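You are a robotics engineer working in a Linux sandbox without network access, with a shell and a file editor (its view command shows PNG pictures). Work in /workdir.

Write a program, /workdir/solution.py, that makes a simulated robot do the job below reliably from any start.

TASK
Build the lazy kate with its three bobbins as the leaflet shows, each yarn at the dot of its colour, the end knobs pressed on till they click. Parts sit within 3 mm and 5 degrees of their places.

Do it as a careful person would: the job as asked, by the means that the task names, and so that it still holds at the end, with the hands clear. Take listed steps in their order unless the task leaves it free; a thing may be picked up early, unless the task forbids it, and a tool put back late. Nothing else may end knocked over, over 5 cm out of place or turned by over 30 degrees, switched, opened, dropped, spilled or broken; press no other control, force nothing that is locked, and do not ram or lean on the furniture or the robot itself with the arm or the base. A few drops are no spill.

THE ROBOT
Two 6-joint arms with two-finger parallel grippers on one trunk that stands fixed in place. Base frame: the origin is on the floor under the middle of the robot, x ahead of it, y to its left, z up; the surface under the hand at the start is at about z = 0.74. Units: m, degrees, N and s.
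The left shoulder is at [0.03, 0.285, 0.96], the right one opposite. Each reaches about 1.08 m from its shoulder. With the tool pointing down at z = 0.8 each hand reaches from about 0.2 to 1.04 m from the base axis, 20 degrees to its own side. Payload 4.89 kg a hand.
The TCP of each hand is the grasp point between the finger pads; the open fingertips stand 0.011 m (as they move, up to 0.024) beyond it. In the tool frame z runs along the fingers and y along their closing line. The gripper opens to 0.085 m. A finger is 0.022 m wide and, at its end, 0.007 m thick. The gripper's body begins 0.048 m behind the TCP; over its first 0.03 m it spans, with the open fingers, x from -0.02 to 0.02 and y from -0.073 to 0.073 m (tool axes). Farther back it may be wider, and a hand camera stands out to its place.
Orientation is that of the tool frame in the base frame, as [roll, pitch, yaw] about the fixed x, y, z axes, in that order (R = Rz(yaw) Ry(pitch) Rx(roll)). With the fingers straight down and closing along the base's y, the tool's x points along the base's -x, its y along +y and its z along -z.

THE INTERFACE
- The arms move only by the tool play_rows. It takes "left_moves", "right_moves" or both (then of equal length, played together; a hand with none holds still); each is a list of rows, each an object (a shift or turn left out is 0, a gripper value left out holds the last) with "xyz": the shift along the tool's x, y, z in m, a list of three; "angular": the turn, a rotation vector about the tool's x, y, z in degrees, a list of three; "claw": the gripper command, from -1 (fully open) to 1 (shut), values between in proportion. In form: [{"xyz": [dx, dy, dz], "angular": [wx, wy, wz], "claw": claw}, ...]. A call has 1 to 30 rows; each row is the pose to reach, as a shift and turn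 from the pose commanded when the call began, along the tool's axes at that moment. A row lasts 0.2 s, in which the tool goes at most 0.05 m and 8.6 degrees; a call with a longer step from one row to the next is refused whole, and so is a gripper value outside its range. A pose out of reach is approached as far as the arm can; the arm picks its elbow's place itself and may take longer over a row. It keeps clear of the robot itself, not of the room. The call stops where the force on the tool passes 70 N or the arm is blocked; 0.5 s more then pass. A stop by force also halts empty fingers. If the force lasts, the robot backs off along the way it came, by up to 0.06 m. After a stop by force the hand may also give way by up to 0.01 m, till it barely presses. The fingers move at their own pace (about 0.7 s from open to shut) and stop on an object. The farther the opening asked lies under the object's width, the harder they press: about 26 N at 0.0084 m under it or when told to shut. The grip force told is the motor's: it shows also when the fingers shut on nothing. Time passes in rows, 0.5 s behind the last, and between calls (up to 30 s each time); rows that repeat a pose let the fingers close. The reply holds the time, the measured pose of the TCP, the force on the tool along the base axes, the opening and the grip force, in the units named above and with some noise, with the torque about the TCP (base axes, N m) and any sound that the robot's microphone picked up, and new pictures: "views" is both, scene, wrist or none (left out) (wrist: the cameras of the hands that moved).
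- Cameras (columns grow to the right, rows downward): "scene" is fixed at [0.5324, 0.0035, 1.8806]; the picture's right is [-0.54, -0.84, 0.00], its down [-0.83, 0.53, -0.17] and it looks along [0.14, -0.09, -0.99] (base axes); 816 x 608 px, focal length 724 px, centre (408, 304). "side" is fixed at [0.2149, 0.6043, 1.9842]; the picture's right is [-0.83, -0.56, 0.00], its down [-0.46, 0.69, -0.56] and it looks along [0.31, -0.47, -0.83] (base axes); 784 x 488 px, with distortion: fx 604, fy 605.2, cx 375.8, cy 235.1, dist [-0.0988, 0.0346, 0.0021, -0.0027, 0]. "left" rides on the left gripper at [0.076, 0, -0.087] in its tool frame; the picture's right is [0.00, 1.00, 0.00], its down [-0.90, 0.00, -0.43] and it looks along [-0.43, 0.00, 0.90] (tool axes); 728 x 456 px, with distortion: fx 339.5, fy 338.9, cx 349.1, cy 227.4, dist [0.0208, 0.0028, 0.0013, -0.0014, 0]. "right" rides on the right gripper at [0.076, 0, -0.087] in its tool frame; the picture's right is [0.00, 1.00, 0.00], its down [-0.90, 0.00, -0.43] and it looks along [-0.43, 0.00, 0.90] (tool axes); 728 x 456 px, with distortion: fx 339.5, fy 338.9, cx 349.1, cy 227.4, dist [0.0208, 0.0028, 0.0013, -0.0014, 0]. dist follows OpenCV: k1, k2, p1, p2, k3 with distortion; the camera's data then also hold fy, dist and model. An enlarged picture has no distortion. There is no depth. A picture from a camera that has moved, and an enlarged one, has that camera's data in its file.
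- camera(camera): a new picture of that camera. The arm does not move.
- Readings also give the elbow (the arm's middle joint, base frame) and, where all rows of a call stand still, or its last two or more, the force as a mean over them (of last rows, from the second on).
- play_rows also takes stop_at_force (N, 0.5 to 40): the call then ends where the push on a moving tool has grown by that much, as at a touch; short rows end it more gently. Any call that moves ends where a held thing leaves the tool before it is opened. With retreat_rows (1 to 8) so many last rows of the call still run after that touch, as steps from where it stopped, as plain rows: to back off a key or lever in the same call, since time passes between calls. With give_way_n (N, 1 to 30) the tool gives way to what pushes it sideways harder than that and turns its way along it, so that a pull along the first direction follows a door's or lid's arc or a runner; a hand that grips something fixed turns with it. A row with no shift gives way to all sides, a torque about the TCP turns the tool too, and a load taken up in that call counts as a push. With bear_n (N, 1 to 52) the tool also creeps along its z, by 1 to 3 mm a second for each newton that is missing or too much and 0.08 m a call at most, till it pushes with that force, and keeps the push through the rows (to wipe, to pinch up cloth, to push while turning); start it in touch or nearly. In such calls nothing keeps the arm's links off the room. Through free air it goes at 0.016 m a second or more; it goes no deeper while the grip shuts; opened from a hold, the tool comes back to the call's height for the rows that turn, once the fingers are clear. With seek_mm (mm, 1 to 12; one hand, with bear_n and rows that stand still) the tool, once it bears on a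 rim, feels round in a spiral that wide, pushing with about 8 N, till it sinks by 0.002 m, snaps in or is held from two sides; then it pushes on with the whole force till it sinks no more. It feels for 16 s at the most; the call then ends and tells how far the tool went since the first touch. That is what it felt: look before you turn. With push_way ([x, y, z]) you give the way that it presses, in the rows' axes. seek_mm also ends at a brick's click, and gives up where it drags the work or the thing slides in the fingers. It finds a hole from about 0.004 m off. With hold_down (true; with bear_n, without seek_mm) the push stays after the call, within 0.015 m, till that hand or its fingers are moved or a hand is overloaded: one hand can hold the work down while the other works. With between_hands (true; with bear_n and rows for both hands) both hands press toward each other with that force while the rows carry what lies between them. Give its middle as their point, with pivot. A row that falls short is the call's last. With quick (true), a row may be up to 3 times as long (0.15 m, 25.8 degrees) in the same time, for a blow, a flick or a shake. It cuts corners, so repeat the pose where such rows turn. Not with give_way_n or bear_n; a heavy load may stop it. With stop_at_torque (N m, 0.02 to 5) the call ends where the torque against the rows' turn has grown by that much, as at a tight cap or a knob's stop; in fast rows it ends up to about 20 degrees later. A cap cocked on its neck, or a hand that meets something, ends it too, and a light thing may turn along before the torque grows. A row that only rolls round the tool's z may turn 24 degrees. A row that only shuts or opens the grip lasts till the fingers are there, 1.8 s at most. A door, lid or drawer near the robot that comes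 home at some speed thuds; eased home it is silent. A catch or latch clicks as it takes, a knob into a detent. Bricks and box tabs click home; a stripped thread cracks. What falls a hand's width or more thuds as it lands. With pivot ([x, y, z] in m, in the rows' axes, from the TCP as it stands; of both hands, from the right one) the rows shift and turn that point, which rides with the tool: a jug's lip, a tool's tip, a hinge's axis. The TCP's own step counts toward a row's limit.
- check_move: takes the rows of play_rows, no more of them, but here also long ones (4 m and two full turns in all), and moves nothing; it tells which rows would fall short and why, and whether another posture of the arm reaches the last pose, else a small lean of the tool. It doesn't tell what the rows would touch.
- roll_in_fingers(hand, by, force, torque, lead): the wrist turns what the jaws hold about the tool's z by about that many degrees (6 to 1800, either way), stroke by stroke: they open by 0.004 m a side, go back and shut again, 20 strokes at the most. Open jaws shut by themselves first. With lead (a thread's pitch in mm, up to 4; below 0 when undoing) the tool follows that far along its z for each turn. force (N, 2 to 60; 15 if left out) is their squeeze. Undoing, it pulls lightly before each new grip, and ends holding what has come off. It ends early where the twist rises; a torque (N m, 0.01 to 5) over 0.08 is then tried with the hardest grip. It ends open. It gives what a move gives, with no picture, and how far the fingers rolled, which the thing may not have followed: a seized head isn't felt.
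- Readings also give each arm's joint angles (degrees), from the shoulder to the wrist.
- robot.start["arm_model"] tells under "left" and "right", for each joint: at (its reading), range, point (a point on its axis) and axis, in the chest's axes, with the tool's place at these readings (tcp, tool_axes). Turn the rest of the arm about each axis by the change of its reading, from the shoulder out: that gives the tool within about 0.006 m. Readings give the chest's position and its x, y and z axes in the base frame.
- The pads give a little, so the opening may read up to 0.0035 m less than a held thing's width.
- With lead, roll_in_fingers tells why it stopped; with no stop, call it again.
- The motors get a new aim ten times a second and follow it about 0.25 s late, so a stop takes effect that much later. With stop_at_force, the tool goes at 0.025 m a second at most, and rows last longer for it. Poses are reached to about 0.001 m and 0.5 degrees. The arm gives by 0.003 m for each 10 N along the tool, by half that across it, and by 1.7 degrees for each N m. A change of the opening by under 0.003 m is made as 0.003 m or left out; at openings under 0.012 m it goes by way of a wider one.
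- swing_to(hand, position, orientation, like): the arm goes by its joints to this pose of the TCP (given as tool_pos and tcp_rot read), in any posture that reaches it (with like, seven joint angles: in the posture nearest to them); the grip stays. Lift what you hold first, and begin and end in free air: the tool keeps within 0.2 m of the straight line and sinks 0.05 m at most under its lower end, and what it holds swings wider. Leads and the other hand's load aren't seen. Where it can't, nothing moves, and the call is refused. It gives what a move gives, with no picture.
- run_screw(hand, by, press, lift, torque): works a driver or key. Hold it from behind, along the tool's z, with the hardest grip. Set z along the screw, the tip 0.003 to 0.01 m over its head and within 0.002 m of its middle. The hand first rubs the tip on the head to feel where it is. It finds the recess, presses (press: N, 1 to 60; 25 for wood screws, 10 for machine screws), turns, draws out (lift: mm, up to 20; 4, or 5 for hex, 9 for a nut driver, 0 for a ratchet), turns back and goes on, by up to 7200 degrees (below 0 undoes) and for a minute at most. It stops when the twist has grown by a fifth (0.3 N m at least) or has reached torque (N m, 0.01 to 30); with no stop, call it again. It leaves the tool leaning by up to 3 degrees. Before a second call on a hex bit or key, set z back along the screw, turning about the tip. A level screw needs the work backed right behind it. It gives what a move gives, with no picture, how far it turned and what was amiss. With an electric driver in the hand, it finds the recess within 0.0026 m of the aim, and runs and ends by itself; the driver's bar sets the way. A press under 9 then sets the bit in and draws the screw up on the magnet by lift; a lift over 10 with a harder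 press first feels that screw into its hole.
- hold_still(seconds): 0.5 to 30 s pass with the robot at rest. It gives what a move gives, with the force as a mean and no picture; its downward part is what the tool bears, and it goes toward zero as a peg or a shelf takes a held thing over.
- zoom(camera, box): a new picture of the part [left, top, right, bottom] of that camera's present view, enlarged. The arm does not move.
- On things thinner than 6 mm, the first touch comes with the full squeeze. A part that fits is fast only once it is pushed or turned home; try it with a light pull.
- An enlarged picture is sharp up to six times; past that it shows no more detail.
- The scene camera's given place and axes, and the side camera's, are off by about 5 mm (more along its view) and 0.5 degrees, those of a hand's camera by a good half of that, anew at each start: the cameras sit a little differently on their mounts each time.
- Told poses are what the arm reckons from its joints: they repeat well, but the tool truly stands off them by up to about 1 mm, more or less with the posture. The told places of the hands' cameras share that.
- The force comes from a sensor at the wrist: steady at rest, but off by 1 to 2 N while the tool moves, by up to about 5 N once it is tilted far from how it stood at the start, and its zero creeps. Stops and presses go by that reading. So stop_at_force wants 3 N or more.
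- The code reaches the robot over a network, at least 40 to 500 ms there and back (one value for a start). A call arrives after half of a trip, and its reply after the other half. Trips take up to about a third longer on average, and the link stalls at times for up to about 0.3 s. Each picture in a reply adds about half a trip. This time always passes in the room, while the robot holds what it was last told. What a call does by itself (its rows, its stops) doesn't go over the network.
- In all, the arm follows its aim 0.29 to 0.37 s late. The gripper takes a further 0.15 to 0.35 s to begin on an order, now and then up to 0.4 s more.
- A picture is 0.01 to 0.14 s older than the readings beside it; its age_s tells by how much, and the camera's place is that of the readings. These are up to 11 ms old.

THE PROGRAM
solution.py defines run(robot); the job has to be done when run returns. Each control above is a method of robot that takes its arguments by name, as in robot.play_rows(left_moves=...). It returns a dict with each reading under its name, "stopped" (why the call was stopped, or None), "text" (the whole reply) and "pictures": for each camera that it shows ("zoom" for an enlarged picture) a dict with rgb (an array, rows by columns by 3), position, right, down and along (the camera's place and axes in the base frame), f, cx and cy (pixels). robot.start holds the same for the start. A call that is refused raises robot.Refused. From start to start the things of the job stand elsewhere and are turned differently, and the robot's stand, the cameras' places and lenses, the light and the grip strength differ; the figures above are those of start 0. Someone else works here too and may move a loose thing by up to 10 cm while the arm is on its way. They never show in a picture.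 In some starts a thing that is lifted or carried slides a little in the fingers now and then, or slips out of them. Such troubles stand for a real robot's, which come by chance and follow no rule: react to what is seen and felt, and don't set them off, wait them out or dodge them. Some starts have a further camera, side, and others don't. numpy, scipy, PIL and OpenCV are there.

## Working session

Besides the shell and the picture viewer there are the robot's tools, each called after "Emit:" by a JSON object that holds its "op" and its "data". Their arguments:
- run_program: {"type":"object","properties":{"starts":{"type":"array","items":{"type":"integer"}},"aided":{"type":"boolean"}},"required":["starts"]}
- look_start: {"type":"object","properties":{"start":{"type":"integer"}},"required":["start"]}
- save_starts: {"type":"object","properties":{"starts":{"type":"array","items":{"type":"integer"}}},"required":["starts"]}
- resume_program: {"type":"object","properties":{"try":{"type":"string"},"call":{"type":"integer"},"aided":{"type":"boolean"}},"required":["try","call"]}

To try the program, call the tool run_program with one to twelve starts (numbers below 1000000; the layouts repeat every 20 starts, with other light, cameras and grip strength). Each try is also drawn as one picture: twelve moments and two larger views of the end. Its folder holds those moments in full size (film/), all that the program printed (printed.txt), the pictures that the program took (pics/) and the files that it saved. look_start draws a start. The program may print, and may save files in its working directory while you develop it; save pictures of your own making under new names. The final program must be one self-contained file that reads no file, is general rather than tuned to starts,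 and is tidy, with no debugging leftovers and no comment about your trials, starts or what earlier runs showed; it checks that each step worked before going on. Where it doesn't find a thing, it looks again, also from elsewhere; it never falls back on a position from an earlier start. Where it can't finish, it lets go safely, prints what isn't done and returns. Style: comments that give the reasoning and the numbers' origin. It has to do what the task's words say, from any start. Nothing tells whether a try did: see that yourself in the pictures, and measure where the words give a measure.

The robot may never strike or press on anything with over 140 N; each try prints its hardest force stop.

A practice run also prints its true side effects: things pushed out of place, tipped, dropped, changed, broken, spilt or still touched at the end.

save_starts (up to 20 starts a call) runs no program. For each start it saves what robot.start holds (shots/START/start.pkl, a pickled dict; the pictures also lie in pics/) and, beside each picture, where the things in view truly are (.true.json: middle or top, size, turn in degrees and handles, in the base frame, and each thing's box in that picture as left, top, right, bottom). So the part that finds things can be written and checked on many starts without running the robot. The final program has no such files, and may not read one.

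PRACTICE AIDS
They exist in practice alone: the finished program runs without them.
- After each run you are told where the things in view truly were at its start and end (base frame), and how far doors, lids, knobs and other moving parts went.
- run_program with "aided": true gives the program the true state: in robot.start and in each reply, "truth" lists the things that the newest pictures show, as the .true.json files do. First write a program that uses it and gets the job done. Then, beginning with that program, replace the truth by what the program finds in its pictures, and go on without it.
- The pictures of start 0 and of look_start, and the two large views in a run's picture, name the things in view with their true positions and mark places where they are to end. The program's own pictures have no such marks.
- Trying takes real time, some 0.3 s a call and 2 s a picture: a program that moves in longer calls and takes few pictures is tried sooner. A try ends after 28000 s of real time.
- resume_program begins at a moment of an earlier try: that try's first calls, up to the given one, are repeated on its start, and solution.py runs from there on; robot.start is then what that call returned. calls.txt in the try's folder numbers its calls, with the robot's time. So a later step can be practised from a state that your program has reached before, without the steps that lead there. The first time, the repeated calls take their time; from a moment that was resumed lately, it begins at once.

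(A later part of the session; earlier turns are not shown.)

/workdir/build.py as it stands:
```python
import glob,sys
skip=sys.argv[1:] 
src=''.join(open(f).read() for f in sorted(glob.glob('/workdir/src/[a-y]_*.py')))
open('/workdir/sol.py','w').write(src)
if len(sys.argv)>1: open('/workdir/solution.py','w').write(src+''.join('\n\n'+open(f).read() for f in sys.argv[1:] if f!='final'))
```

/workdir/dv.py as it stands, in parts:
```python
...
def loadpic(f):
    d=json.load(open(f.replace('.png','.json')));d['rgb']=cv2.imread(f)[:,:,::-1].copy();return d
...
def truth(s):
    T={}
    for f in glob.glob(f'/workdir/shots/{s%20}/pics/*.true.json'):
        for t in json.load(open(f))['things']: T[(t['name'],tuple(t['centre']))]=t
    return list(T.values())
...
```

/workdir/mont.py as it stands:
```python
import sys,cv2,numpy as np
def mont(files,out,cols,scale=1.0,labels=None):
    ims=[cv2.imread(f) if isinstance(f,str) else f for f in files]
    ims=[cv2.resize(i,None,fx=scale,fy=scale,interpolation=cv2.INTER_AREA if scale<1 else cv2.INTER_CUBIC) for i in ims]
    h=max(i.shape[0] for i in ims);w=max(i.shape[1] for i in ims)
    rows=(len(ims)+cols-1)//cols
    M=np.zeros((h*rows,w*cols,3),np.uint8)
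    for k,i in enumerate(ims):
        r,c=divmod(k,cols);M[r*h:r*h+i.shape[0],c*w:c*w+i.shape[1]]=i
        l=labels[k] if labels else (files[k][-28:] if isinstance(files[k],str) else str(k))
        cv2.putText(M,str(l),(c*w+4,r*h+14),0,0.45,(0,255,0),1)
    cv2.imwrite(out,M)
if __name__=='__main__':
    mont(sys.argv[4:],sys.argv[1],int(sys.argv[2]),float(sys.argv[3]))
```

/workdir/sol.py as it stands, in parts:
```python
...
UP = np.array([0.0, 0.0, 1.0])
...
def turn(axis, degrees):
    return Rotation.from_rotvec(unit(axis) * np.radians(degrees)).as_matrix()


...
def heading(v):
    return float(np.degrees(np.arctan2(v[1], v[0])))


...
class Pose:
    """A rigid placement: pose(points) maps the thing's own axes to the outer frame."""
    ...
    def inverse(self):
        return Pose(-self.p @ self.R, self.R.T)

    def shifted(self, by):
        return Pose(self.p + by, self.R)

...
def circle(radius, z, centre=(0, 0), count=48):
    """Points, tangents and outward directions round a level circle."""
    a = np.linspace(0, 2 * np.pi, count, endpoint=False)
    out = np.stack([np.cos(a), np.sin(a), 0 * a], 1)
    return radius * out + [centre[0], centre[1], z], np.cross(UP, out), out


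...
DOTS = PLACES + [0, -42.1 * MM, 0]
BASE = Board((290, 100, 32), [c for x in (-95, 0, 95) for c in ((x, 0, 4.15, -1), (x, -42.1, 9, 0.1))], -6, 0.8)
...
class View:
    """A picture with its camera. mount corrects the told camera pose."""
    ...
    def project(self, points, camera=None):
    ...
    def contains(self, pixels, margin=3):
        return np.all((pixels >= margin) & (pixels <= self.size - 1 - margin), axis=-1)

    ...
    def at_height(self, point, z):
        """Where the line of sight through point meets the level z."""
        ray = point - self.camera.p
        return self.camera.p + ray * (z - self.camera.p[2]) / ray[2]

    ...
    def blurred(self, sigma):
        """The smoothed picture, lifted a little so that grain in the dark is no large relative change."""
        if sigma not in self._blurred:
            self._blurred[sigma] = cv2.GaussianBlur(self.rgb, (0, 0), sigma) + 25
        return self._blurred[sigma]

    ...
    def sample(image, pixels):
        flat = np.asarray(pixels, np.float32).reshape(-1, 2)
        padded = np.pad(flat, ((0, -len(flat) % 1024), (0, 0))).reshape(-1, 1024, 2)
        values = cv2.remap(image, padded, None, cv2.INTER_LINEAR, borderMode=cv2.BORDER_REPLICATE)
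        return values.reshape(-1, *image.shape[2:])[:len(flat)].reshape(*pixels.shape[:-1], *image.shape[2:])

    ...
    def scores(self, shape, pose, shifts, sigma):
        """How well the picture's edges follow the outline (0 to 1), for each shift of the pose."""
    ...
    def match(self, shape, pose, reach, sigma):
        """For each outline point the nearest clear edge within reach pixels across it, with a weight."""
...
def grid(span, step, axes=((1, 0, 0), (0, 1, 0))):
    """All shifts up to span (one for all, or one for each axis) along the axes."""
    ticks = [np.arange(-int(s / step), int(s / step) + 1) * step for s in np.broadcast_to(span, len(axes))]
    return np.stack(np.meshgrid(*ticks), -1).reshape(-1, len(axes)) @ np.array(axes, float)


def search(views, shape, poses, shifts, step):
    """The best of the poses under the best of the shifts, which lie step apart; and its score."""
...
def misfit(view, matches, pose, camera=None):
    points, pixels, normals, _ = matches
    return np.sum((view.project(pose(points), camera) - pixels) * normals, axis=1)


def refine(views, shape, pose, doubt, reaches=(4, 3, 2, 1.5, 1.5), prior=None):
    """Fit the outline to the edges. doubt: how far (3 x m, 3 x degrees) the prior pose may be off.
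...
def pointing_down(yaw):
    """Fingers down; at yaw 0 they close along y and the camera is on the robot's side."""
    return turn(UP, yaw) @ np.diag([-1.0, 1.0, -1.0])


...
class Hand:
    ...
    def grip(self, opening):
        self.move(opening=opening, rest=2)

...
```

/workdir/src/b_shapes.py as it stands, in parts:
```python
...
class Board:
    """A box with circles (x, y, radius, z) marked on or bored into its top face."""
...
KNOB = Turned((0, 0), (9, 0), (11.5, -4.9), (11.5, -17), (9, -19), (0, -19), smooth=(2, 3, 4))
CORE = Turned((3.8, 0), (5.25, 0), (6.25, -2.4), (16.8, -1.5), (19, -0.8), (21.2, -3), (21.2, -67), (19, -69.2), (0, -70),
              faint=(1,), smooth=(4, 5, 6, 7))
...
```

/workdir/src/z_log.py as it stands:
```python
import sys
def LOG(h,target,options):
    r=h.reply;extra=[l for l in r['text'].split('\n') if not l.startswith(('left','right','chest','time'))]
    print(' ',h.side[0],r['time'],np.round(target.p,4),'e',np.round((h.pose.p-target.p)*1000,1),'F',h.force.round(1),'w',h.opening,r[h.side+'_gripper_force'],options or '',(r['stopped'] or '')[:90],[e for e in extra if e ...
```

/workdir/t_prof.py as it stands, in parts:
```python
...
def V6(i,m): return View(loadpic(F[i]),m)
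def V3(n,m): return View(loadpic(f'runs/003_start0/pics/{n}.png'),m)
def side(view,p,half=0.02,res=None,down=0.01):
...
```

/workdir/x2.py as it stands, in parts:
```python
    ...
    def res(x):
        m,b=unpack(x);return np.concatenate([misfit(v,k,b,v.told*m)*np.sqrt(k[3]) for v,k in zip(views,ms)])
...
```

View /workdir/v/a.png

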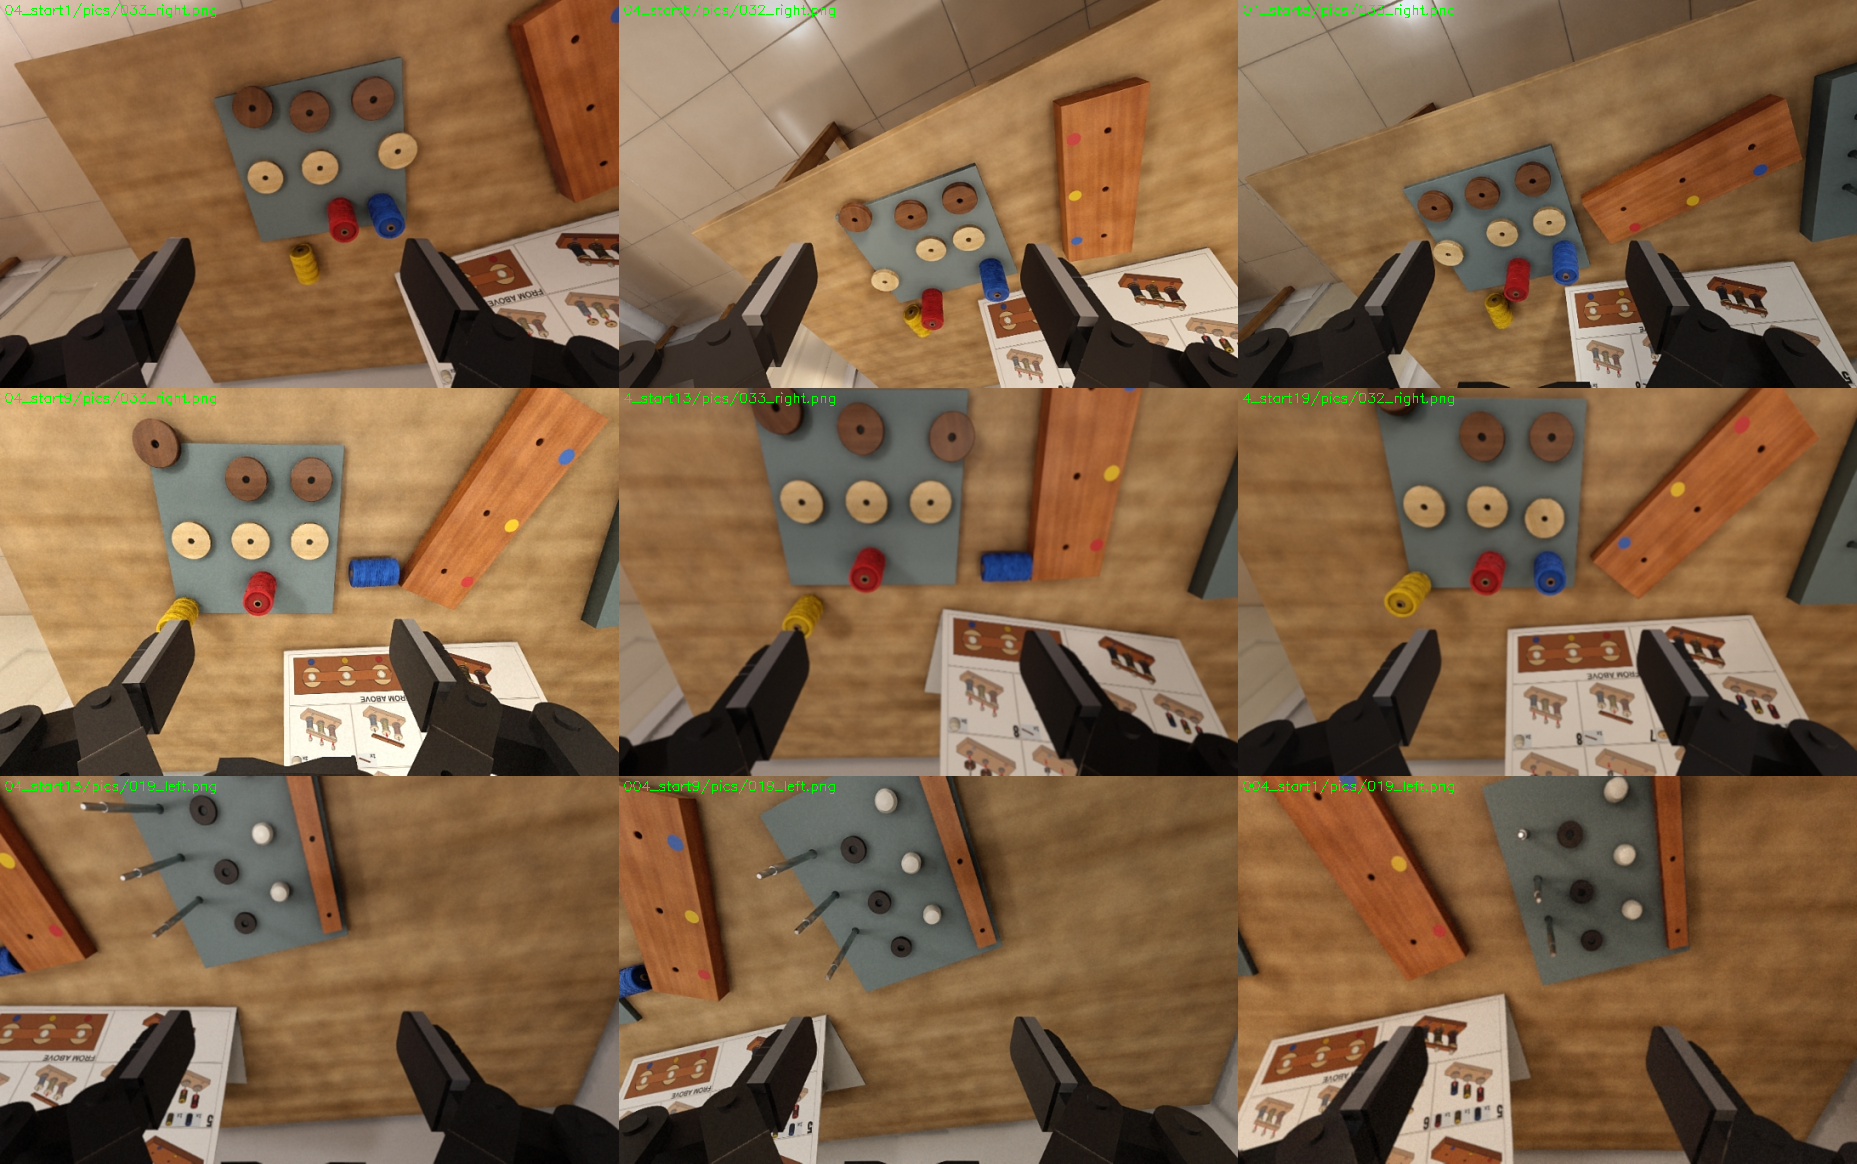

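```bash
cd /workdir && cat > t_col.py <<'E'
from dv import *
from sol import *
from mont import mont
S=[1,2,3,4,6,7,8,9,11,13,17,19]
def scene(s): return View(loadpic(sorted(glob.glob(f'runs/004_start{s}/pics/*_scene.png'))[-1]))
def hand(s,side): return View(loadpic(sorted(glob.glob(f'runs/004_start{s}/pics/*_{side}.png'))[-1]))
RES=0.002
X,Y=np.meshgrid(np.arange(0.40,1.06,RES),np.arange(-0.66,0.62,RES),indexing='ij')
def ortho(v,z): 
    px=v.project(np.stack([X,Y,0*X+z],-1));return View.sample(v.blurred(0.7)-25,px),v.contains(px)
def feat(rgb): 
    l=np.log(rgb+6);return np.stack([l[...,0]-l[...,1],l[...,2]-l[...,1],l.mean(-1)],-1)
if __name__=='__main__':
  import collections
  D=collections.defaultdict(list);ims=[]
  for s in S:
   for nm,v in(('scene',scene(s)),('right',hand(s,'right')),('left',hand(s,'left'))):
    o,ok=ortho(v,0.76);f=feat(o)
    m=np.median(f[ok],0)
    for i in range(8):
        w=np.exp(-np.sum(((f[ok]-m)/[0.06,0.08,0.5])**2,-1)/2);m=w@f[ok]/w.sum()
    D['table '+nm].append(m)
    if nm=='scene':ims.append(o[::-1,::-1,::-1].astype(np.uint8))
    for t in truth(s):
        n=t['name'];c=np.array(t['centre']);z=t['foot_top_z'][1]
        if 'rod' in n or t['tilt']>5:continue
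        r=t['size'][1]*0.32
        pts=circle(r,z,c[:2])[0];px=v.project(pts)
        if not v.contains(px).all() or (nm!='scene' and px[:,1].max()>275):continue
        g=np.median(feat(View.sample(v.rgb,px)),0)-m
        if 'core' in n:n+=' red' if g[0]>0.5 else ' blue' if g[0]<-0.4 else ' yellow'
        D[n+' '+nm].append(g)
        if 'washer' in n or 'flange' in n:
            px=v.project(circle(t['size'][0]/2+0.012,t['foot_top_z'][0],c[:2])[0]);D['tray '+nm].append(np.median(feat(View.sample(v.rgb,px)),0)-m)
        if 'base' in n:
            B=Pose(np.r_[c[:2],0.772],turn(UP,t['yaw']));B=B.shifted(B.R@[0,0.006,0]);B,_=search([v],BASE,[B],grid(0.02,0.002),0.002);B,sh=refine([v],BASE,B,[.005,.005,.001,0,0,2])
            for k in range(3):
                px=v.project(B(DOTS[k]+circle(0.003,0)[0]))
                if v.contains(px).all():D[f'dot{k} '+nm].append(np.median(feat(View.sample(v.rgb,px)),0)-m)
  for k in sorted(D):
    a=np.array(D[k]);print(f'{k:28s}',len(a),np.median(a,0).round(2),a.min(0).round(2),a.max(0).round(2))
  mont(ims,'v/a.png',3)
E
python t_col.py
```

```text
bobbin flange right          28 [-0.09  0.08  0.32] [-0.1   0.05  0.19] [-0.06  0.1   0.41]
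bobbin flange scene          36 [-0.1   0.08  0.37] [-0.16  0.01  0.05] [-0.02  0.19  0.52]
brake washer left            34 [-0.13  0.33 -0.64] [-0.2   0.1  -1.12] [-0.06  0.4   0.4 ]
brake washer scene           36 [-0.26  0.34 -0.72] [-0.35  0.27 -0.97] [-0.09  0.41 -0.07]
dot0 left                    6 [ 0.75  0.37 -0.11] [ 0.7   0.07 -0.27] [0.83 0.42 0.98]
dot0 right                   11 [ 0.83  0.38 -0.24] [ 0.7   0.3  -0.42] [ 1.01  0.42 -0.07]
dot0 scene                   12 [0.5  0.36 0.03] [ 0.36  0.32 -0.17] [0.81 0.38 0.09]
dot1 left                    8 [-0.08 -0.75  0.15] [-0.1  -1.    0.07] [ 0.05 -0.59  1.27]
dot1 right                   11 [-0.08 -0.92  0.1 ] [-0.14 -1.34 -0.18] [-0.04 -0.68  0.24]
dot1 scene                   12 [-0.08 -0.52  0.22] [-0.1  -0.67  0.16] [-0.05 -0.32  0.32]
dot2 left                    7 [-0.59  0.87  0.01] [-0.66  0.62 -0.01] [-0.38  1.02  1.1 ]
dot2 right                   10 [-0.63  0.94 -0.07] [-0.76  0.82 -0.38] [-0.47  1.07  0.09]
dot2 scene                   12 [-0.5   0.84  0.06] [-0.59  0.72 -0.09] [-0.37  0.95  0.17]
grooved whorl right          32 [ 0.13  0.08 -0.39] [ 0.02 -0.08 -0.6 ] [ 0.21  0.21 -0.14]
grooved whorl scene          35 [ 0.14  0.07 -0.36] [-0.15 -0.04 -0.55] [ 0.19  0.28 -0.07]
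lazy kate base left          8 [ 0.22 -0.14 -0.05] [ 0.2  -0.34 -0.14] [ 0.33 -0.09  1.06]
lazy kate base right         11 [ 0.23 -0.17 -0.11] [ 0.2  -0.27 -0.25] [ 0.29 -0.12 -0.  ]
lazy kate base scene         12 [ 0.18 -0.06 -0.01] [ 0.11 -0.08 -0.1 ] [0.22 0.09 0.09]
table left                   12 [ 0.29 -0.44  4.66] [ 0.21 -0.53  3.59] [ 0.39 -0.2   4.98]
table right                  12 [ 0.29 -0.43  4.69] [ 0.24 -0.5   4.55] [ 0.36 -0.4   4.98]
table scene                  12 [ 0.31 -0.44  4.7 ] [ 0.2  -0.5   4.51] [ 0.39 -0.34  4.88]
tray left                    34 [-0.32  0.38  0.03] [-0.36  0.13 -0.29] [-0.2   0.42  1.04]
tray right                   28 [-0.34  0.39 -0.04] [-0.36  0.35 -0.22] [-0.28  0.42  0.02]
tray scene                   72 [-0.33  0.37 -0.03] [-0.37  0.01 -0.17] [-0.02  0.41  0.1 ]
wound core blue right        6 [-0.79  1.11 -0.54] [-0.86  1.01 -0.58] [-0.72  1.15 -0.48]
wound core blue scene        7 [-0.78  1.06 -0.5 ] [-0.84  0.83 -0.58] [-0.47  1.14 -0.27]
wound core red right         7 [ 1.24  0.39 -0.79] [ 0.98  0.33 -0.86] [ 1.28  0.42 -0.61]
wound core red scene         10 [ 1.17  0.37 -0.8 ] [ 0.53  0.25 -0.89] [ 1.31  0.4  -0.4 ]
wound core yellow right      1 [-0.   -1.36 -0.38] [-0.   -1.36 -0.38] [-0.   -1.36 -0.38]
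wound core yellow scene      14 [ 0.01 -0.66 -0.28] [-0.37 -1.4  -0.46] [0.32 0.78 0.  ]
```

View /workdir/v/a.png

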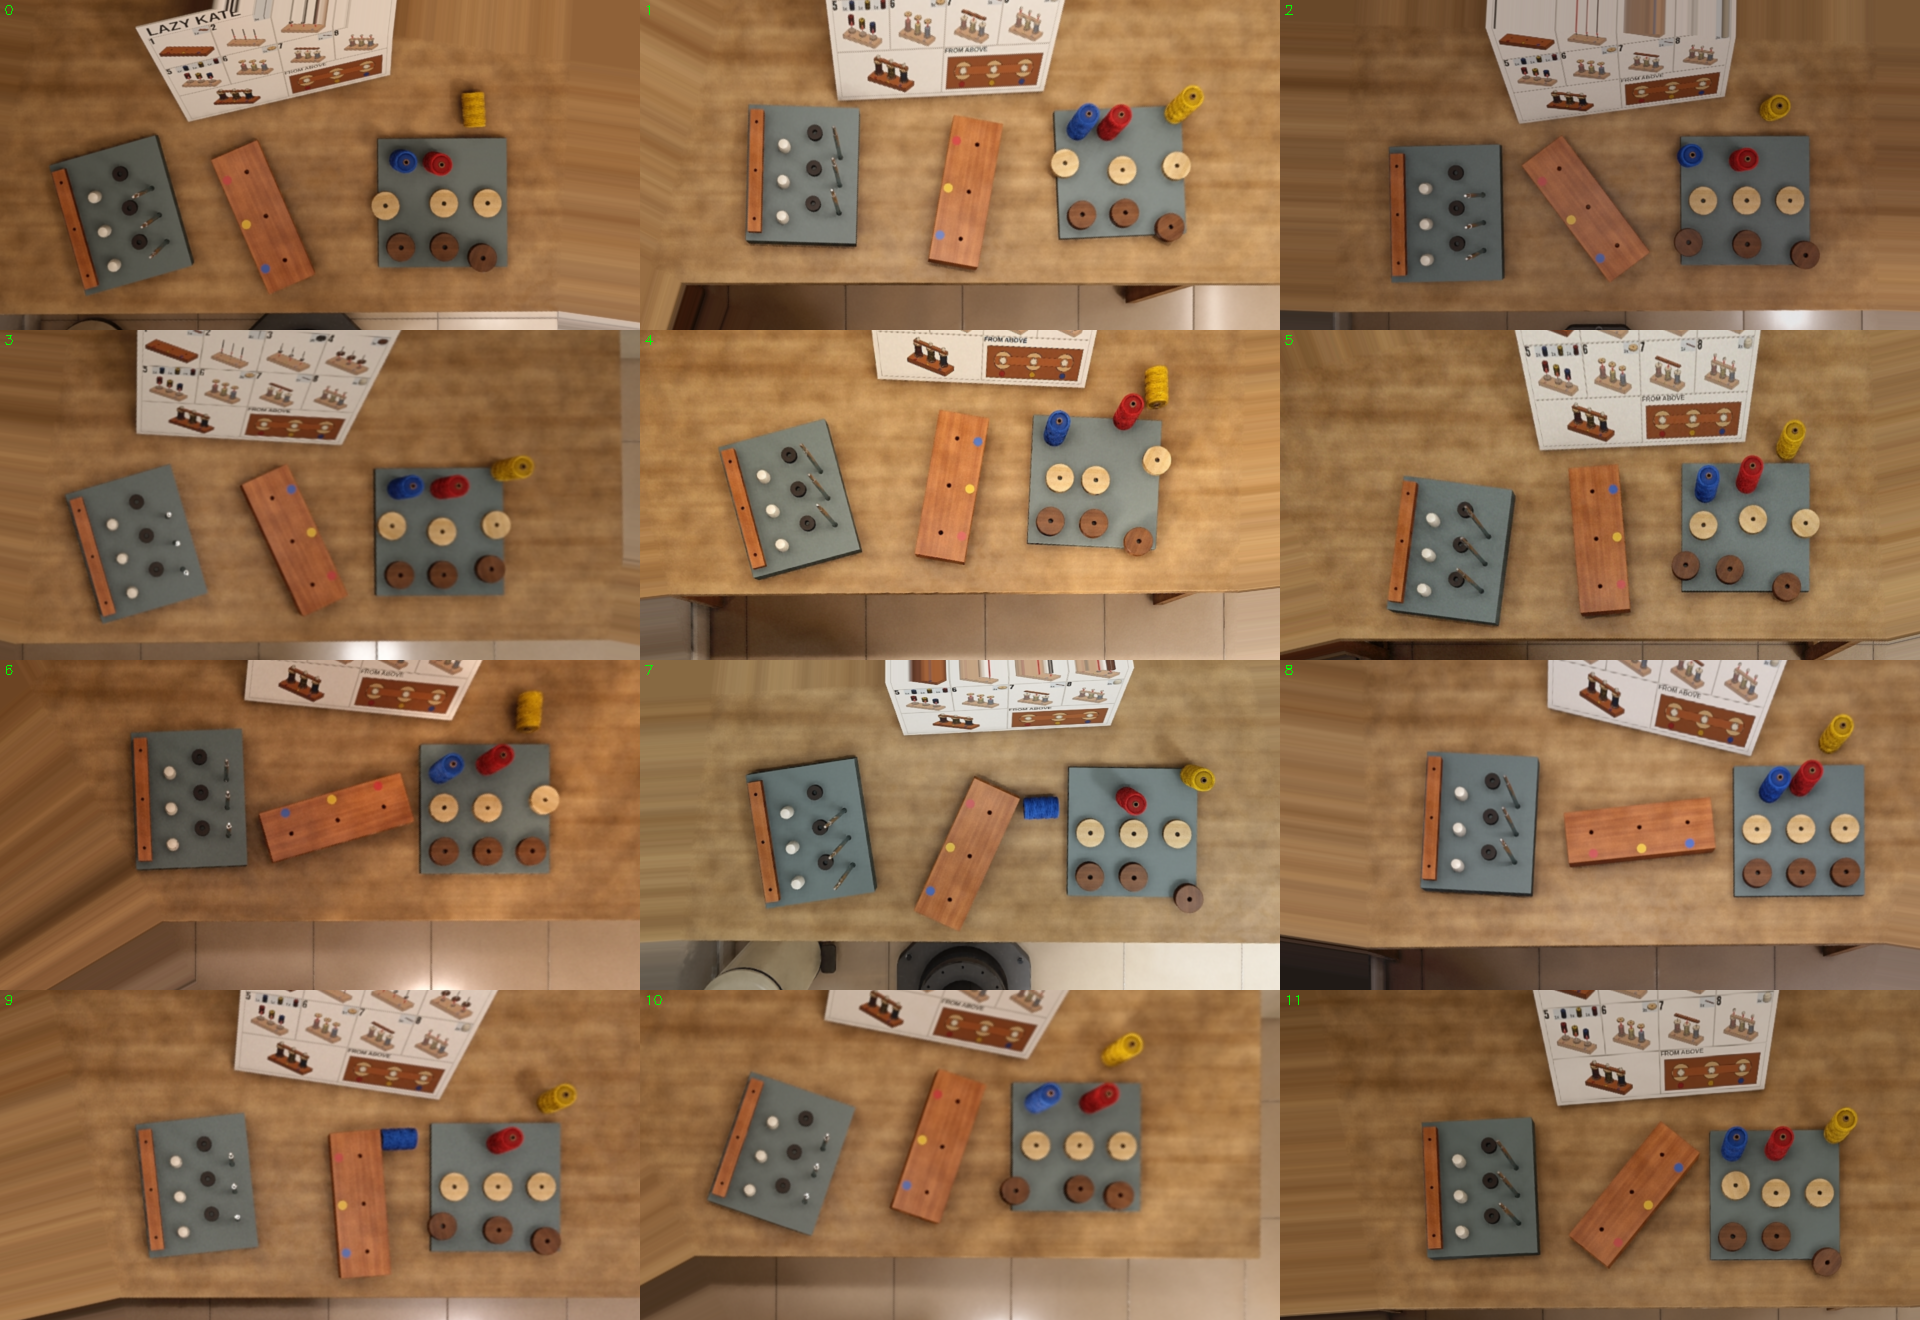

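```bash
cd /workdir && ls runs/003_start0/pics/*.png | tr '\n' ' ' | sed 's#runs/003_start0/pics/##g'; python mont.py v/a.png 3 0.8 $(ls runs/003_start0/pics/*.png | tail -6)
```

```text
000_left.png 000_right.png 000_scene.png 000_side.png 003_left.png 004_zoom.png 006_zoom.png 008_left.png 010_zoom.png 011_zoom.png 012_zoom.png 014_left.png 016_zoom.png 017_zoom.png 018_zoom.png 022_left.png 023_zoom.png 024_left.png 025_zoom.png 040_right.png 042_zoom.png 043_zoom.png 044_zoom.png 045_right.png 046_zoom.png 047_zoom.png 053_left.png 055_zoom.png 058_zoom.png 060_zoom.png 063_zoom.png 066_zoom.png 068_zoom.png 
```

View /workdir/v/a.png

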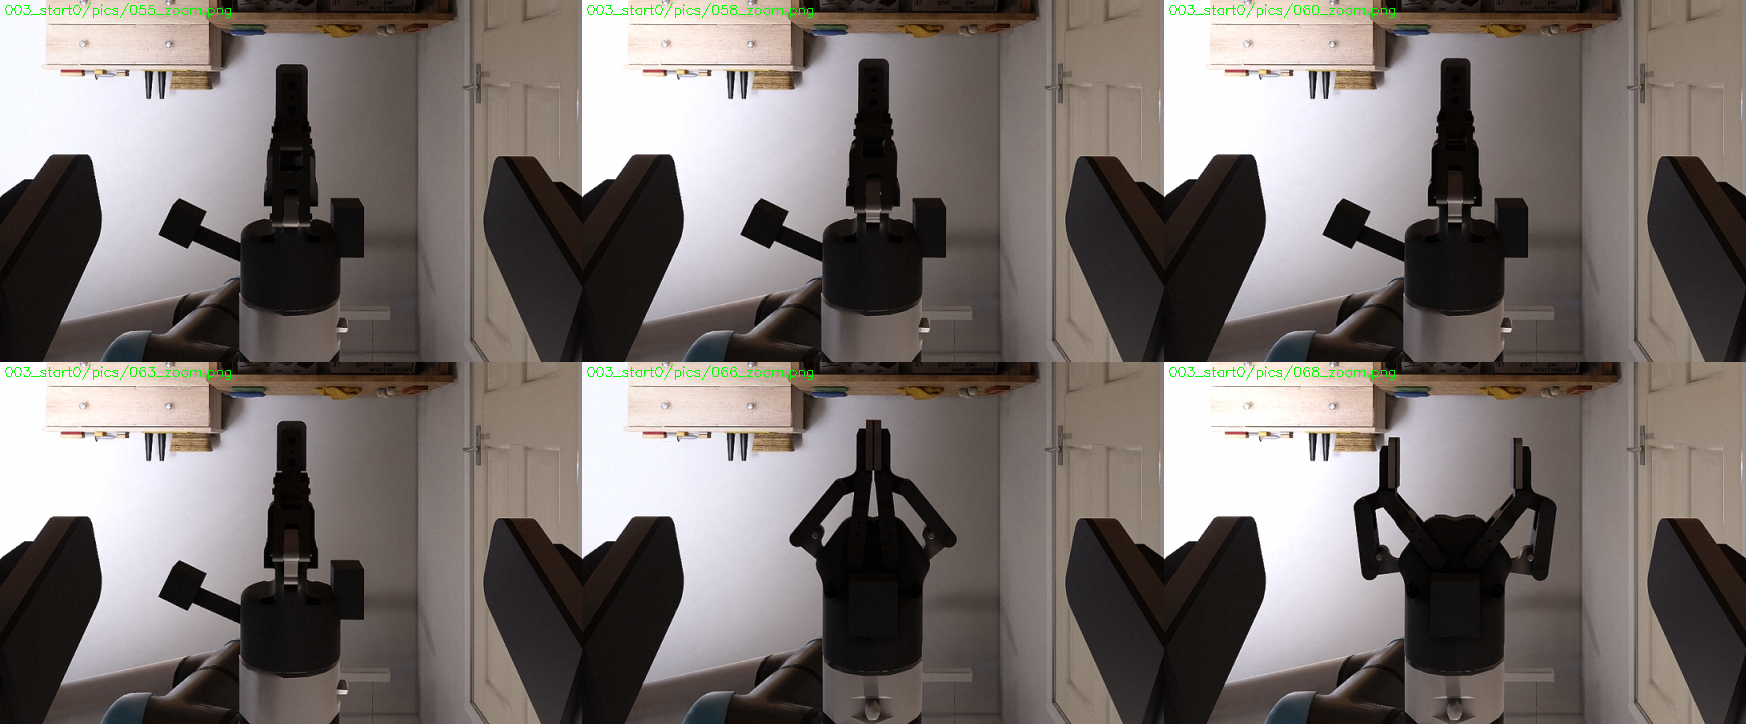

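```bash
cd /workdir && cat > t_geo.py <<'E'
from t_col import *
out=[];ims=[]
for s in S:
    v=scene(s);T=truth(s)
    t=[t for t in T if 'base' in t['name']][0];Q=turn(UP,t['yaw']);B=Pose(np.r_[t['centre'][:2],0.772]+Q@[0,0.006,0],Q)
    p,_=search([v],BASE,[B],grid(0.02,0.002),0.002);p,sh=refine([v],BASE,p,[.01,.01,.015,.5,.5,1])
    v.camera=B*p.inverse()*v.camera
    o,ok=ortho(v,0.76);f=feat(o);m=np.median(f[ok],0)
    for i in range(8):
        w=np.exp(-np.sum(((f[ok]-m)/[0.06,0.08,0.5])**2,-1)/2);m=w@f[ok]/w.sum()
    f-=m
    teal=(np.sum(((f-[-0.33,0.38,0])/[0.08,0.1,0.3])**2,-1)<4)&ok
    teal=cv2.morphologyEx(teal.astype(np.uint8),cv2.MORPH_OPEN,np.ones((5,5)))
    n,lab,st,_=cv2.connectedComponentsWithStats(teal)
    row=[]
    for k in np.argsort(-st[1:,4])[:2]+1:
        pts=np.stack([X[lab==k],Y[lab==k]],1).astype(np.float32);c,wh,a=cv2.minAreaRect(pts)
        if wh[0]<wh[1]:wh=wh[::-1];a+=90
        tall=wh[1]<0.245;z=0.768 if tall else 0.752
        best=None
        for L in ((276,278,280,282) if tall else (256,258,260,262)):
          for W in ((216,218,220,222) if tall else (256,258,260,262)):
            sh_=Board((L,W,28 if tall else 12),bevel=0.8)
            q=Pose(v.at_height(np.r_[c,0.76],z),turn(UP,a));q,sh=refine([v],sh_,q,[.005,.005,0,0,0,2])
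            mm=v.match(sh_,q,1.5,0.7);sc=np.mean(mm[3]*np.exp(-(misfit(v,mm,q)/0.5)**2))
            if best is None or sc>best[0]:best=(sc,L,W,q)
        q=best[3];row.append((tall,round(best[0],2),best[1:3]))
        if tall:
            r=q.inverse()(np.array([t['centre'] for t in T if 'rod' in t['name']]));r=r*np.sign(r[0,1]);row.append((r[np.argsort(r[:,0]),:2]*1000).round(1).ravel())
    white=(np.sum(((f-[-0.24,0.3,0.45])/[0.1,0.12,0.3])**2,-1)<4)&ok&(X>0.7)
    n,lab,st,_=cv2.connectedComponentsWithStats(cv2.morphologyEx(white.astype(np.uint8),cv2.MORPH_CLOSE,np.ones((5,5))));k=np.argmax(st[1:,4])+1
    print(s,row,'white',np.median(f[lab==k],0).round(2))
    if s in(2,4,13,17):
        hull=cv2.convexHull(np.stack([X[lab==k],Y[lab==k]],1).astype(np.float32))[:,0];hull=cv2.approxPolyDP(hull,0.006,True)[:,0]
        e=np.roll(hull,-1,0)-hull;i=np.argmax(-e[:,1]);a,b=[v.at_height(np.r_[hull[j%len(hull)],0.76],0.74) for j in(i,i+1)]
        print('  width',np.linalg.norm(a-b));res=[]
        for lean in range(30,75,2):
          for H in range(270,340,6):
            sh_=Board((np.linalg.norm(a-b)*1000,H,1));R=turn(UP,heading(b-a))@turn([1,0,0],lean);q=Pose((a+b)/2+R@[0,H/2000,0],R)
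            res.append((v.scores(sh_,q,grid(0.004,0.002),1.5).max(),lean,H))
        print('  ',sorted(res)[-4:])
E
python t_geo.py
```

```text
1 [(True, np.float64(0.4), (276, 216)), array([-32.5,  66.4,  22.6,  66.6,  77.4,  65.8]), (False, np.float64(0.6), (258, 260))] white [-0.25  0.38  0.68]
2 [(True, np.float64(0.56), (278, 218)), array([-37.3,  74.3,  17.7,  74.8,  72.7,  74.3]), (False, np.float64(0.54), (260, 256))] white [-0.21  0.33  0.49]
  width 0.42013856259240434
   [(np.float32(0.8142893), 64, 312), (np.float32(0.8187967), 58, 300), (np.float32(0.8373235), 60, 300), (np.float32(0.8486956), 62, 306)]
3 [(True, np.float64(0.62), (278, 222)), array([-32.3,  76.4,  22.7,  76.3,  77.7,  76.1]), (False, np.float64(0.48), (260, 260))] white [-0.23  0.33  0.59]
4 [(True, np.float64(0.41), (276, 222)), array([-39.6,  68.9,  15.4,  68.5,  70.5,  68. ]), (False, np.float64(0.67), (260, 260))] white [-0.24  0.36  0.58]
  width 0.4182250366618754
   [(np.float32(0.80318946), 58, 300), (np.float32(0.82101345), 60, 300), (np.float32(0.8314941), 62, 312), (np.float32(0.83498406), 60, 306)]
6 [(False, np.float64(0.55), (260, 258)), (True, np.float64(0.59), (276, 218)), array([-39.8,  73.4,  15. ,  73.4,  69.8,  73.4])] white [-0.3   0.37  0.06]
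7 [(True, np.float64(0.59), (282, 220)), array([-35.4,  72.8,  20. ,  72.7,  74.5,  72.5]), (False, np.float64(0.59), (258, 260))] white [-0.23  0.36  0.58]
8 [(True, np.float64(0.54), (276, 216)), array([-36. ,  73.2,  19. ,  73.2,  74. ,  73.2]), (False, np.float64(0.66), (260, 260))] white [-0.23  0.37  0.57]
9 [(True, np.float64(0.65), (276, 218)), array([-32.8,  74. ,  22.9,  74. ,  77.5,  73.2]), (False, np.float64(0.47), (260, 260))] white [-0.19  0.31  0.57]
11 [(True, np.float64(0.53), (278, 218)), array([-38. ,  73.3,  17.2,  73. ,  72.2,  73.7]), (False, np.float64(0.57), (262, 260))] white [-0.22  0.33  0.53]
13 [(True, np.float64(0.54), (280, 220)), array([-32.3,  76. ,  21.9,  74.8,  77.3,  74.5]), (False, np.float64(0.68), (262, 260))] white [-0.22  0.34  0.55]
  width 0.4192911780848264
   [(np.float32(0.8097744), 64, 312), (np.float32(0.8168333), 62, 312), (np.float32(0.8169045), 60, 300), (np.float32(0.8296712), 62, 306)]
17 [(True, np.float64(0.54), (278, 216)), array([-40.6,  71.6,  14.4,  70.9,  69.1,  71.1]), (False, np.float64(0.63), (258, 258))] white [-0.2   0.35  0.49]
  width 0.4204394740051863
   [(np.float32(0.80448943), 60, 306), (np.float32(0.8114455), 58, 300), (np.float32(0.81183267), 62, 306), (np.float32(0.81653136), 60, 300)]
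19 [(True, np.float64(0.56), (276, 220)), array([-40.1,  73.5,  15. ,  74.1,  70. ,  73.7]), (False, np.float64(0.5), (258, 260))] white [-0.24  0.4   0.65]
```

```bash
cd /workdir
cat > x3.py <<'E'
def run(robot):
    R=Hand(robot,'right')
    def chk(p,Rm,t):
        try:
            r=robot.check_move(right_moves=[R.row(Pose(p,Rm))]);print(t,p,{k:v for k,v in r.items() if k!='pictures' and not k.startswith(('left','right','chest'))})
        except robot.Refused as e: print(t,'refused',e)
    chk([0.95,-0.447,0.765],pointing_down(0),'far')
    chk([0.95,-0.447,0.96],pointing_down(0),'far high')
    chk([1.05,-0.447,0.96],pointing_down(0),'too far')
    chk([0.7,-0.3,0.8],pointing_down(0)@turn([0,1,0],45),'lean+')
    chk([0.7,-0.3,0.8],pointing_down(0)@turn([0,1,0],-45),'lean-')
    chk([0.7,-0.3,0.8],pointing_down(179),'roll')
    chk([0.6,0.35,0.8],pointing_down(0),'other side')
    print(robot.start['text'][:3000]);print(robot.start['arm_model']['right'])
E
python build.py src/z_log.py x3.py
```

```text
(no output)
```

Emit:
{"op": "run_program", "data": {"starts": [8]}}

```text
start 8: the program ran to its end; ended at 2 s after 7 calls; force stops 0; side effects: none; picture: runs/007_start8/film.png
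truly, at the start (base frame, m): lazy kate base middle [0.74, -0.061, 0.756], turned 106.0 degrees; steel rod middle [0.705, 0.152, 0.822], turned -88.0 degrees; brake washer middle [0.718, 0.203, 0.772], turned -88.0 degrees; grooved whorl middle [0.673, -0.278, 0.759], turned -90.0 degrees; wound core middle [0.847, -0.365, 0.787], turned -90.0 degrees; bobbin flange middle [0.76, -0.278, 0.757], turned -90.0 degrees; steel rod middle [0.76, 0.154, 0.822], turned -88.0 degrees; brake washer middle [0.788, 0.206, 0.772], turned -88.0 degrees; grooved whorl middle [0.673, -0.365, 0.759], turned -90.0 degrees; wound core middle [0.95, -0.447, 0.761], turned -94.0 degrees; bobbin flange middle [0.76, -0.365, 0.757], turned -90.0 degrees; steel rod middle [0.815, 0.156, 0.822], turned -88.0 degrees; brake washer middle [0.858, 0.209, 0.772], turned -88.0 degrees; grooved whorl middle [0.673, -0.452, 0.759], turned -90.0 degrees; wound core middle [0.83, -0.271, 0.787], turned 50.0 degrees; bobbin flange middle [0.776, -0.48, 0.757], turned 63.0 degrees
truly, at the end (base frame, m): lazy kate base middle [0.74, -0.061, 0.756], turned 106.0 degrees; steel rod middle [0.705, 0.152, 0.822], turned -88.0 degrees; brake washer middle [0.718, 0.203, 0.772], turned -88.0 degrees; grooved whorl middle [0.673, -0.278, 0.759], turned -90.0 degrees; wound core middle [0.847, -0.365, 0.787], turned -90.0 degrees; bobbin flange middle [0.76, -0.278, 0.757], turned -90.0 degrees; steel rod middle [0.76, 0.154, 0.822], turned -88.0 degrees; brake washer middle [0.788, 0.206, 0.772], turned -88.0 degrees; grooved whorl middle [0.673, -0.365, 0.759], turned -90.0 degrees; wound core middle [0.95, -0.447, 0.761], turned -94.0 degrees; bobbin flange middle [0.76, -0.365, 0.757], turned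 -90.0 degrees; steel rod middle [0.815, 0.156, 0.822], turned -88.0 degrees; brake washer middle [0.858, 0.209, 0.772], turned -88.0 degrees; grooved whorl middle [0.673, -0.452, 0.759], turned -90.0 degrees; wound core middle [0.83, -0.271, 0.787], turned 50.0 degrees; bobbin flange middle [0.776, -0.48, 0.757], turned 63.0 degrees
ed': None, 'text': 'every row is in reach', 'every row is in reach': ''}
too far [1.05, -0.447, 0.96] {'stopped': None, 'text': 'right hand would fall short: row 1 (row 1: joint 3 at its end (1 is at the shoulder); short by 0.121 m and 0.0 degrees; no clear posture reaches the last pose from here)'}
lean+ [0.7, -0.3, 0.8] {'stopped': None, 'text': 'every row is in reach', 'every row is in reach': ''}
lean- [0.7, -0.3, 0.8] {'stopped': None, 'text': 'every row is in reach', 'every row is in reach': ''}
roll [0.7, -0.3, 0.8] {'stopped': None, 'text': 'right hand would fall short: row 1 (row 1: joint 6 at its end (1 is at the shoulder); short by 0.007 m and 5.0 degrees; no clear posture reaches the last pose from here; it does with the tool turned by [15.0, 0.0, 0.0] degrees about the base axes)'}
other side [0.6, 0.35, 0.8] {'stopped': None, 'text': 'right hand would fall short: row 1 (row 1: the arm would meet the other arm; short by 0.216 m and 0.0 degrees; no clear posture reaches the last pose from here; it does with the tool turned by [30.0, 0.0, 0.0] degrees about the base axes)'}
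time: 0.0
left_tool_pos: [0.642, 0.2629, 1.0944]
left_tcp_rot: [-180.0, 0.0, -179.9]
left_force: [0.0, 0.0, 0.0]
left_wrist_torque: [0.0, 0.0, 0.0]
left_width: 0.0852
left_gripper_force: 0.2
left_joint angles: [2.3, 13.3, 0.0, 82.1, 95.4, 90.0, 2.3]
left_elbow: [0.1569, 0.4089, 1.3742]
right_tool_pos: [0.6319, -0.3179, 1.0968]
right_tcp_rot: [180.0, 0.0, 180.0]
right_force: [0.0, 0.0, 0.0]
right_wrist_torque: [0.0, 0.0, 0.0]
right_width: 0.0852
right_gripper_force: 0.0
right_joint angles: [-3.2, 10.2, 0.0, 85.5, 95.7, 90.0, -3.2]
right_elbow: [0.1359, -0.417, 1.378]
chest position: [0.0001, 0.0001, 0.96]
chest axes: [[1.0, 0.0004, 0.0], [-0.0004, 1.0, 0.0], [0.0, 0.0, 1.0]]
{'at': [-3.23, 10.19, 0.0, 85.55, 95.72, 90.01, -3.25], 'range': [[-170.0, 170.0], [-95.0, 112.0], [0.0, 0.0], [2.0, 164.0], [-66.0, 273.0], [-170.0, 170.0], [-175.0, 175.0]], 'point': [[0.06, -0.42, 0.0], [0.0678, -0.2822, 0.0], [0.0678, -0.2822, 0.0], [0.1355, -0.4173, 0.4183], [0.5249, -0.4392, 0.3791], [0.5321, -0.3124, 0.3791], [0.6319, -0.3181, 0.279]], 'axis': [[0.0, 0.0, 1.0], [0.0564, 0.9984, 0.0], [0.0, 0.0, 0.0], [0.0564, 0.9984, 0.0], [-0.0564, -0.9984, 0.0], [-0.9984, 0.0564, 0.0004], [-0.0004, -0.0001, -1.0]], 'slides': [False, False, False, False, False, False, False], 'tcp': [0.6318, -0.3181, 0.137], 'tool_axes': [[-1.0, -0.0003, 0.0004], [-0.0003, 1.0, -0.0001], [-0.0004, -0.0001, -1.0]]}
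```

```bash
cd /workdir && head -3 runs/007_start8/printed.txt | cut -c1-500; python - <<'E'
import pickle,numpy as np
for s in range(20):
    d=pickle.load(open(f'/workdir/shots/{s}/start.pkl','rb'));print(s,d['chest position'],np.round(d['chest axes'][0],3),d['left_tool_pos'],d['right_tool_pos'],d['left_tcp_rot'],list(d['pictures']))
E
```

```text
far [0.95, -0.447, 0.765] {'stopped': None, 'text': 'every row is in reach', 'every row is in reach': ''}
far high [0.95, -0.447, 0.96] {'stopped': None, 'text': 'every row is in reach', 'every row is in reach': ''}
too far [1.05, -0.447, 0.96] {'stopped': None, 'text': 'right hand would fall short: row 1 (row 1: joint 3 at its end (1 is at the shoulder); short by 0.121 m and 0.0 degrees; no clear posture reaches the last pose from here)'}
0 [0.0001, 0.0001, 0.96] [1. 0. 0.] [0.5318, 0.1775, 1.0871] [0.6701, -0.3447, 1.0159] [-180.0, 0.0, -179.9] ['scene', 'right', 'left', 'side']
1 [-0.0001, 0.0001, 0.96] [1. 0. 0.] [0.5444, 0.3094, 1.0155] [0.6185, -0.1826, 1.095] [180.0, 0.0, -180.0] ['scene', 'right', 'left', 'side']
2 [-0.0001, -0.0, 0.9601] [1. 0. 0.] [0.6843, 0.3222, 1.0288] [0.6621, -0.2628, 1.0808] [-179.9, 0.0, -180.0] ['scene', 'right', 'left', 'side']
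3 [-0.0001, 0.0002, 0.9601] [1. 0. 0.] [0.6975, 0.3394, 1.0027] [0.5211, -0.2063, 1.0634] [-179.9, 0.1, 180.0] ['scene', 'right', 'left', 'side']
4 [-0.0001, 0.0001, 0.9602] [1. 0. 0.] [0.5598, 0.2286, 1.0748] [0.6667, -0.1663, 0.999] [-180.0, 0.0, -179.9] ['scene', 'right', 'left', 'side']
5 [0.0, 0.0, 0.96] [1. 0. 0.] [0.6187, 0.2896, 1.0084] [0.5802, -0.1833, 1.0515] [180.0, 0.0, -179.9] ['scene', 'right', 'left', 'side']
6 [-0.0001, 0.0001, 0.9598] [1. 0. 0.] [0.6287, 0.2806, 1.0434] [0.5809, -0.294, 1.081] [-179.9, 0.0, 180.0] ['scene', 'right', 'left', 'side']
7 [0.0, 0.0001, 0.9597] [1. 0. 0.] [0.5095, 0.2327, 1.0917] [0.6428, -0.3425, 1.0487] [-179.9, 0.1, -179.9] ['scene', 'right', 'left', 'side']
8 [0.0001, 0.0001, 0.96] [1. 0. 0.] [0.642, 0.2629, 1.0944] [0.6319, -0.3179, 1.0968] [-180.0, 0.0, -179.9] ['scene', 'right', 'left', 'side']
9 [-0.0001, -0.0, 0.9601] [1. 0. 0.] [0.5423, 0.2686, 1.0646] [0.6366, -0.2746, 1.0256] [-180.0, 0.0, -180.0] ['scene', 'right', 'left', 'side']
10 [0.0, -0.0, 0.96] [1. 0. 0.] [0.6235, 0.4418, 0.9974] [0.6467, -0.2197, 1.0826] [180.0, 0.0, -179.9] ['scene', 'right', 'left', 'side']
11 [-0.0, 0.0, 0.9599] [1. 0. 0.] [0.6627, 0.2462, 1.0225] [0.6038, -0.3998, 1.0004] [180.0, 0.0, -180.0] ['scene', 'right', 'left', 'side']
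12 [-0.0002, -0.0001, 0.9601] [1. 0. 0.] [0.6104, 0.247, 1.0093] [0.651, -0.32, 1.0744] [180.0, 0.0, 180.0] ['scene', 'right', 'left', 'side']
13 [-0.0, 0.0001, 0.9599] [1. 0. 0.] [0.547, 0.1229, 1.0573] [0.6152, -0.2731, 1.0759] [180.0, 0.0, 180.0] ['scene', 'right', 'left', 'side']
14 [-0.0001, 0.0001, 0.96] [1. 0. 0.] [0.6453, 0.379, 1.0733] [0.5219, -0.2041, 0.9962] [-179.9, 0.1, 179.9] ['scene', 'right', 'left', 'side']
15 [-0.0001, -0.0, 0.96] [1. 0. 0.] [0.6102, 0.2542, 1.096] [0.5649, -0.3445, 1.0118] [180.0, 0.0, 180.0] ['scene', 'right', 'left', 'side']
16 [-0.0001, 0.0001, 0.9599] [1. 0. 0.] [0.6748, 0.3082, 1.0248] [0.5768, -0.1968, 1.0019] [180.0, 0.0, -180.0] ['scene', 'right', 'left', 'side']
17 [0.0001, 0.0002, 0.9599] [1. 0. 0.] [0.5278, 0.1892, 1.0332] [0.6408, -0.2968, 1.0328] [180.0, 0.0, 180.0] ['scene', 'right', 'left', 'side']
18 [-0.0, 0.0001, 0.9601] [1. 0. 0.] [0.5816, 0.2418, 0.9938] [0.6999, -0.3104, 1.0392] [-180.0, 0.0, -179.9] ['scene', 'right', 'left', 'side']
19 [-0.0001, -0.0001, 0.96] [1. 0. 0.] [0.5365, 0.1627, 0.9928] [0.6736, -0.4304, 1.0648] [180.0, 0.0, 180.0] ['scene', 'right', 'left', 'side']
```

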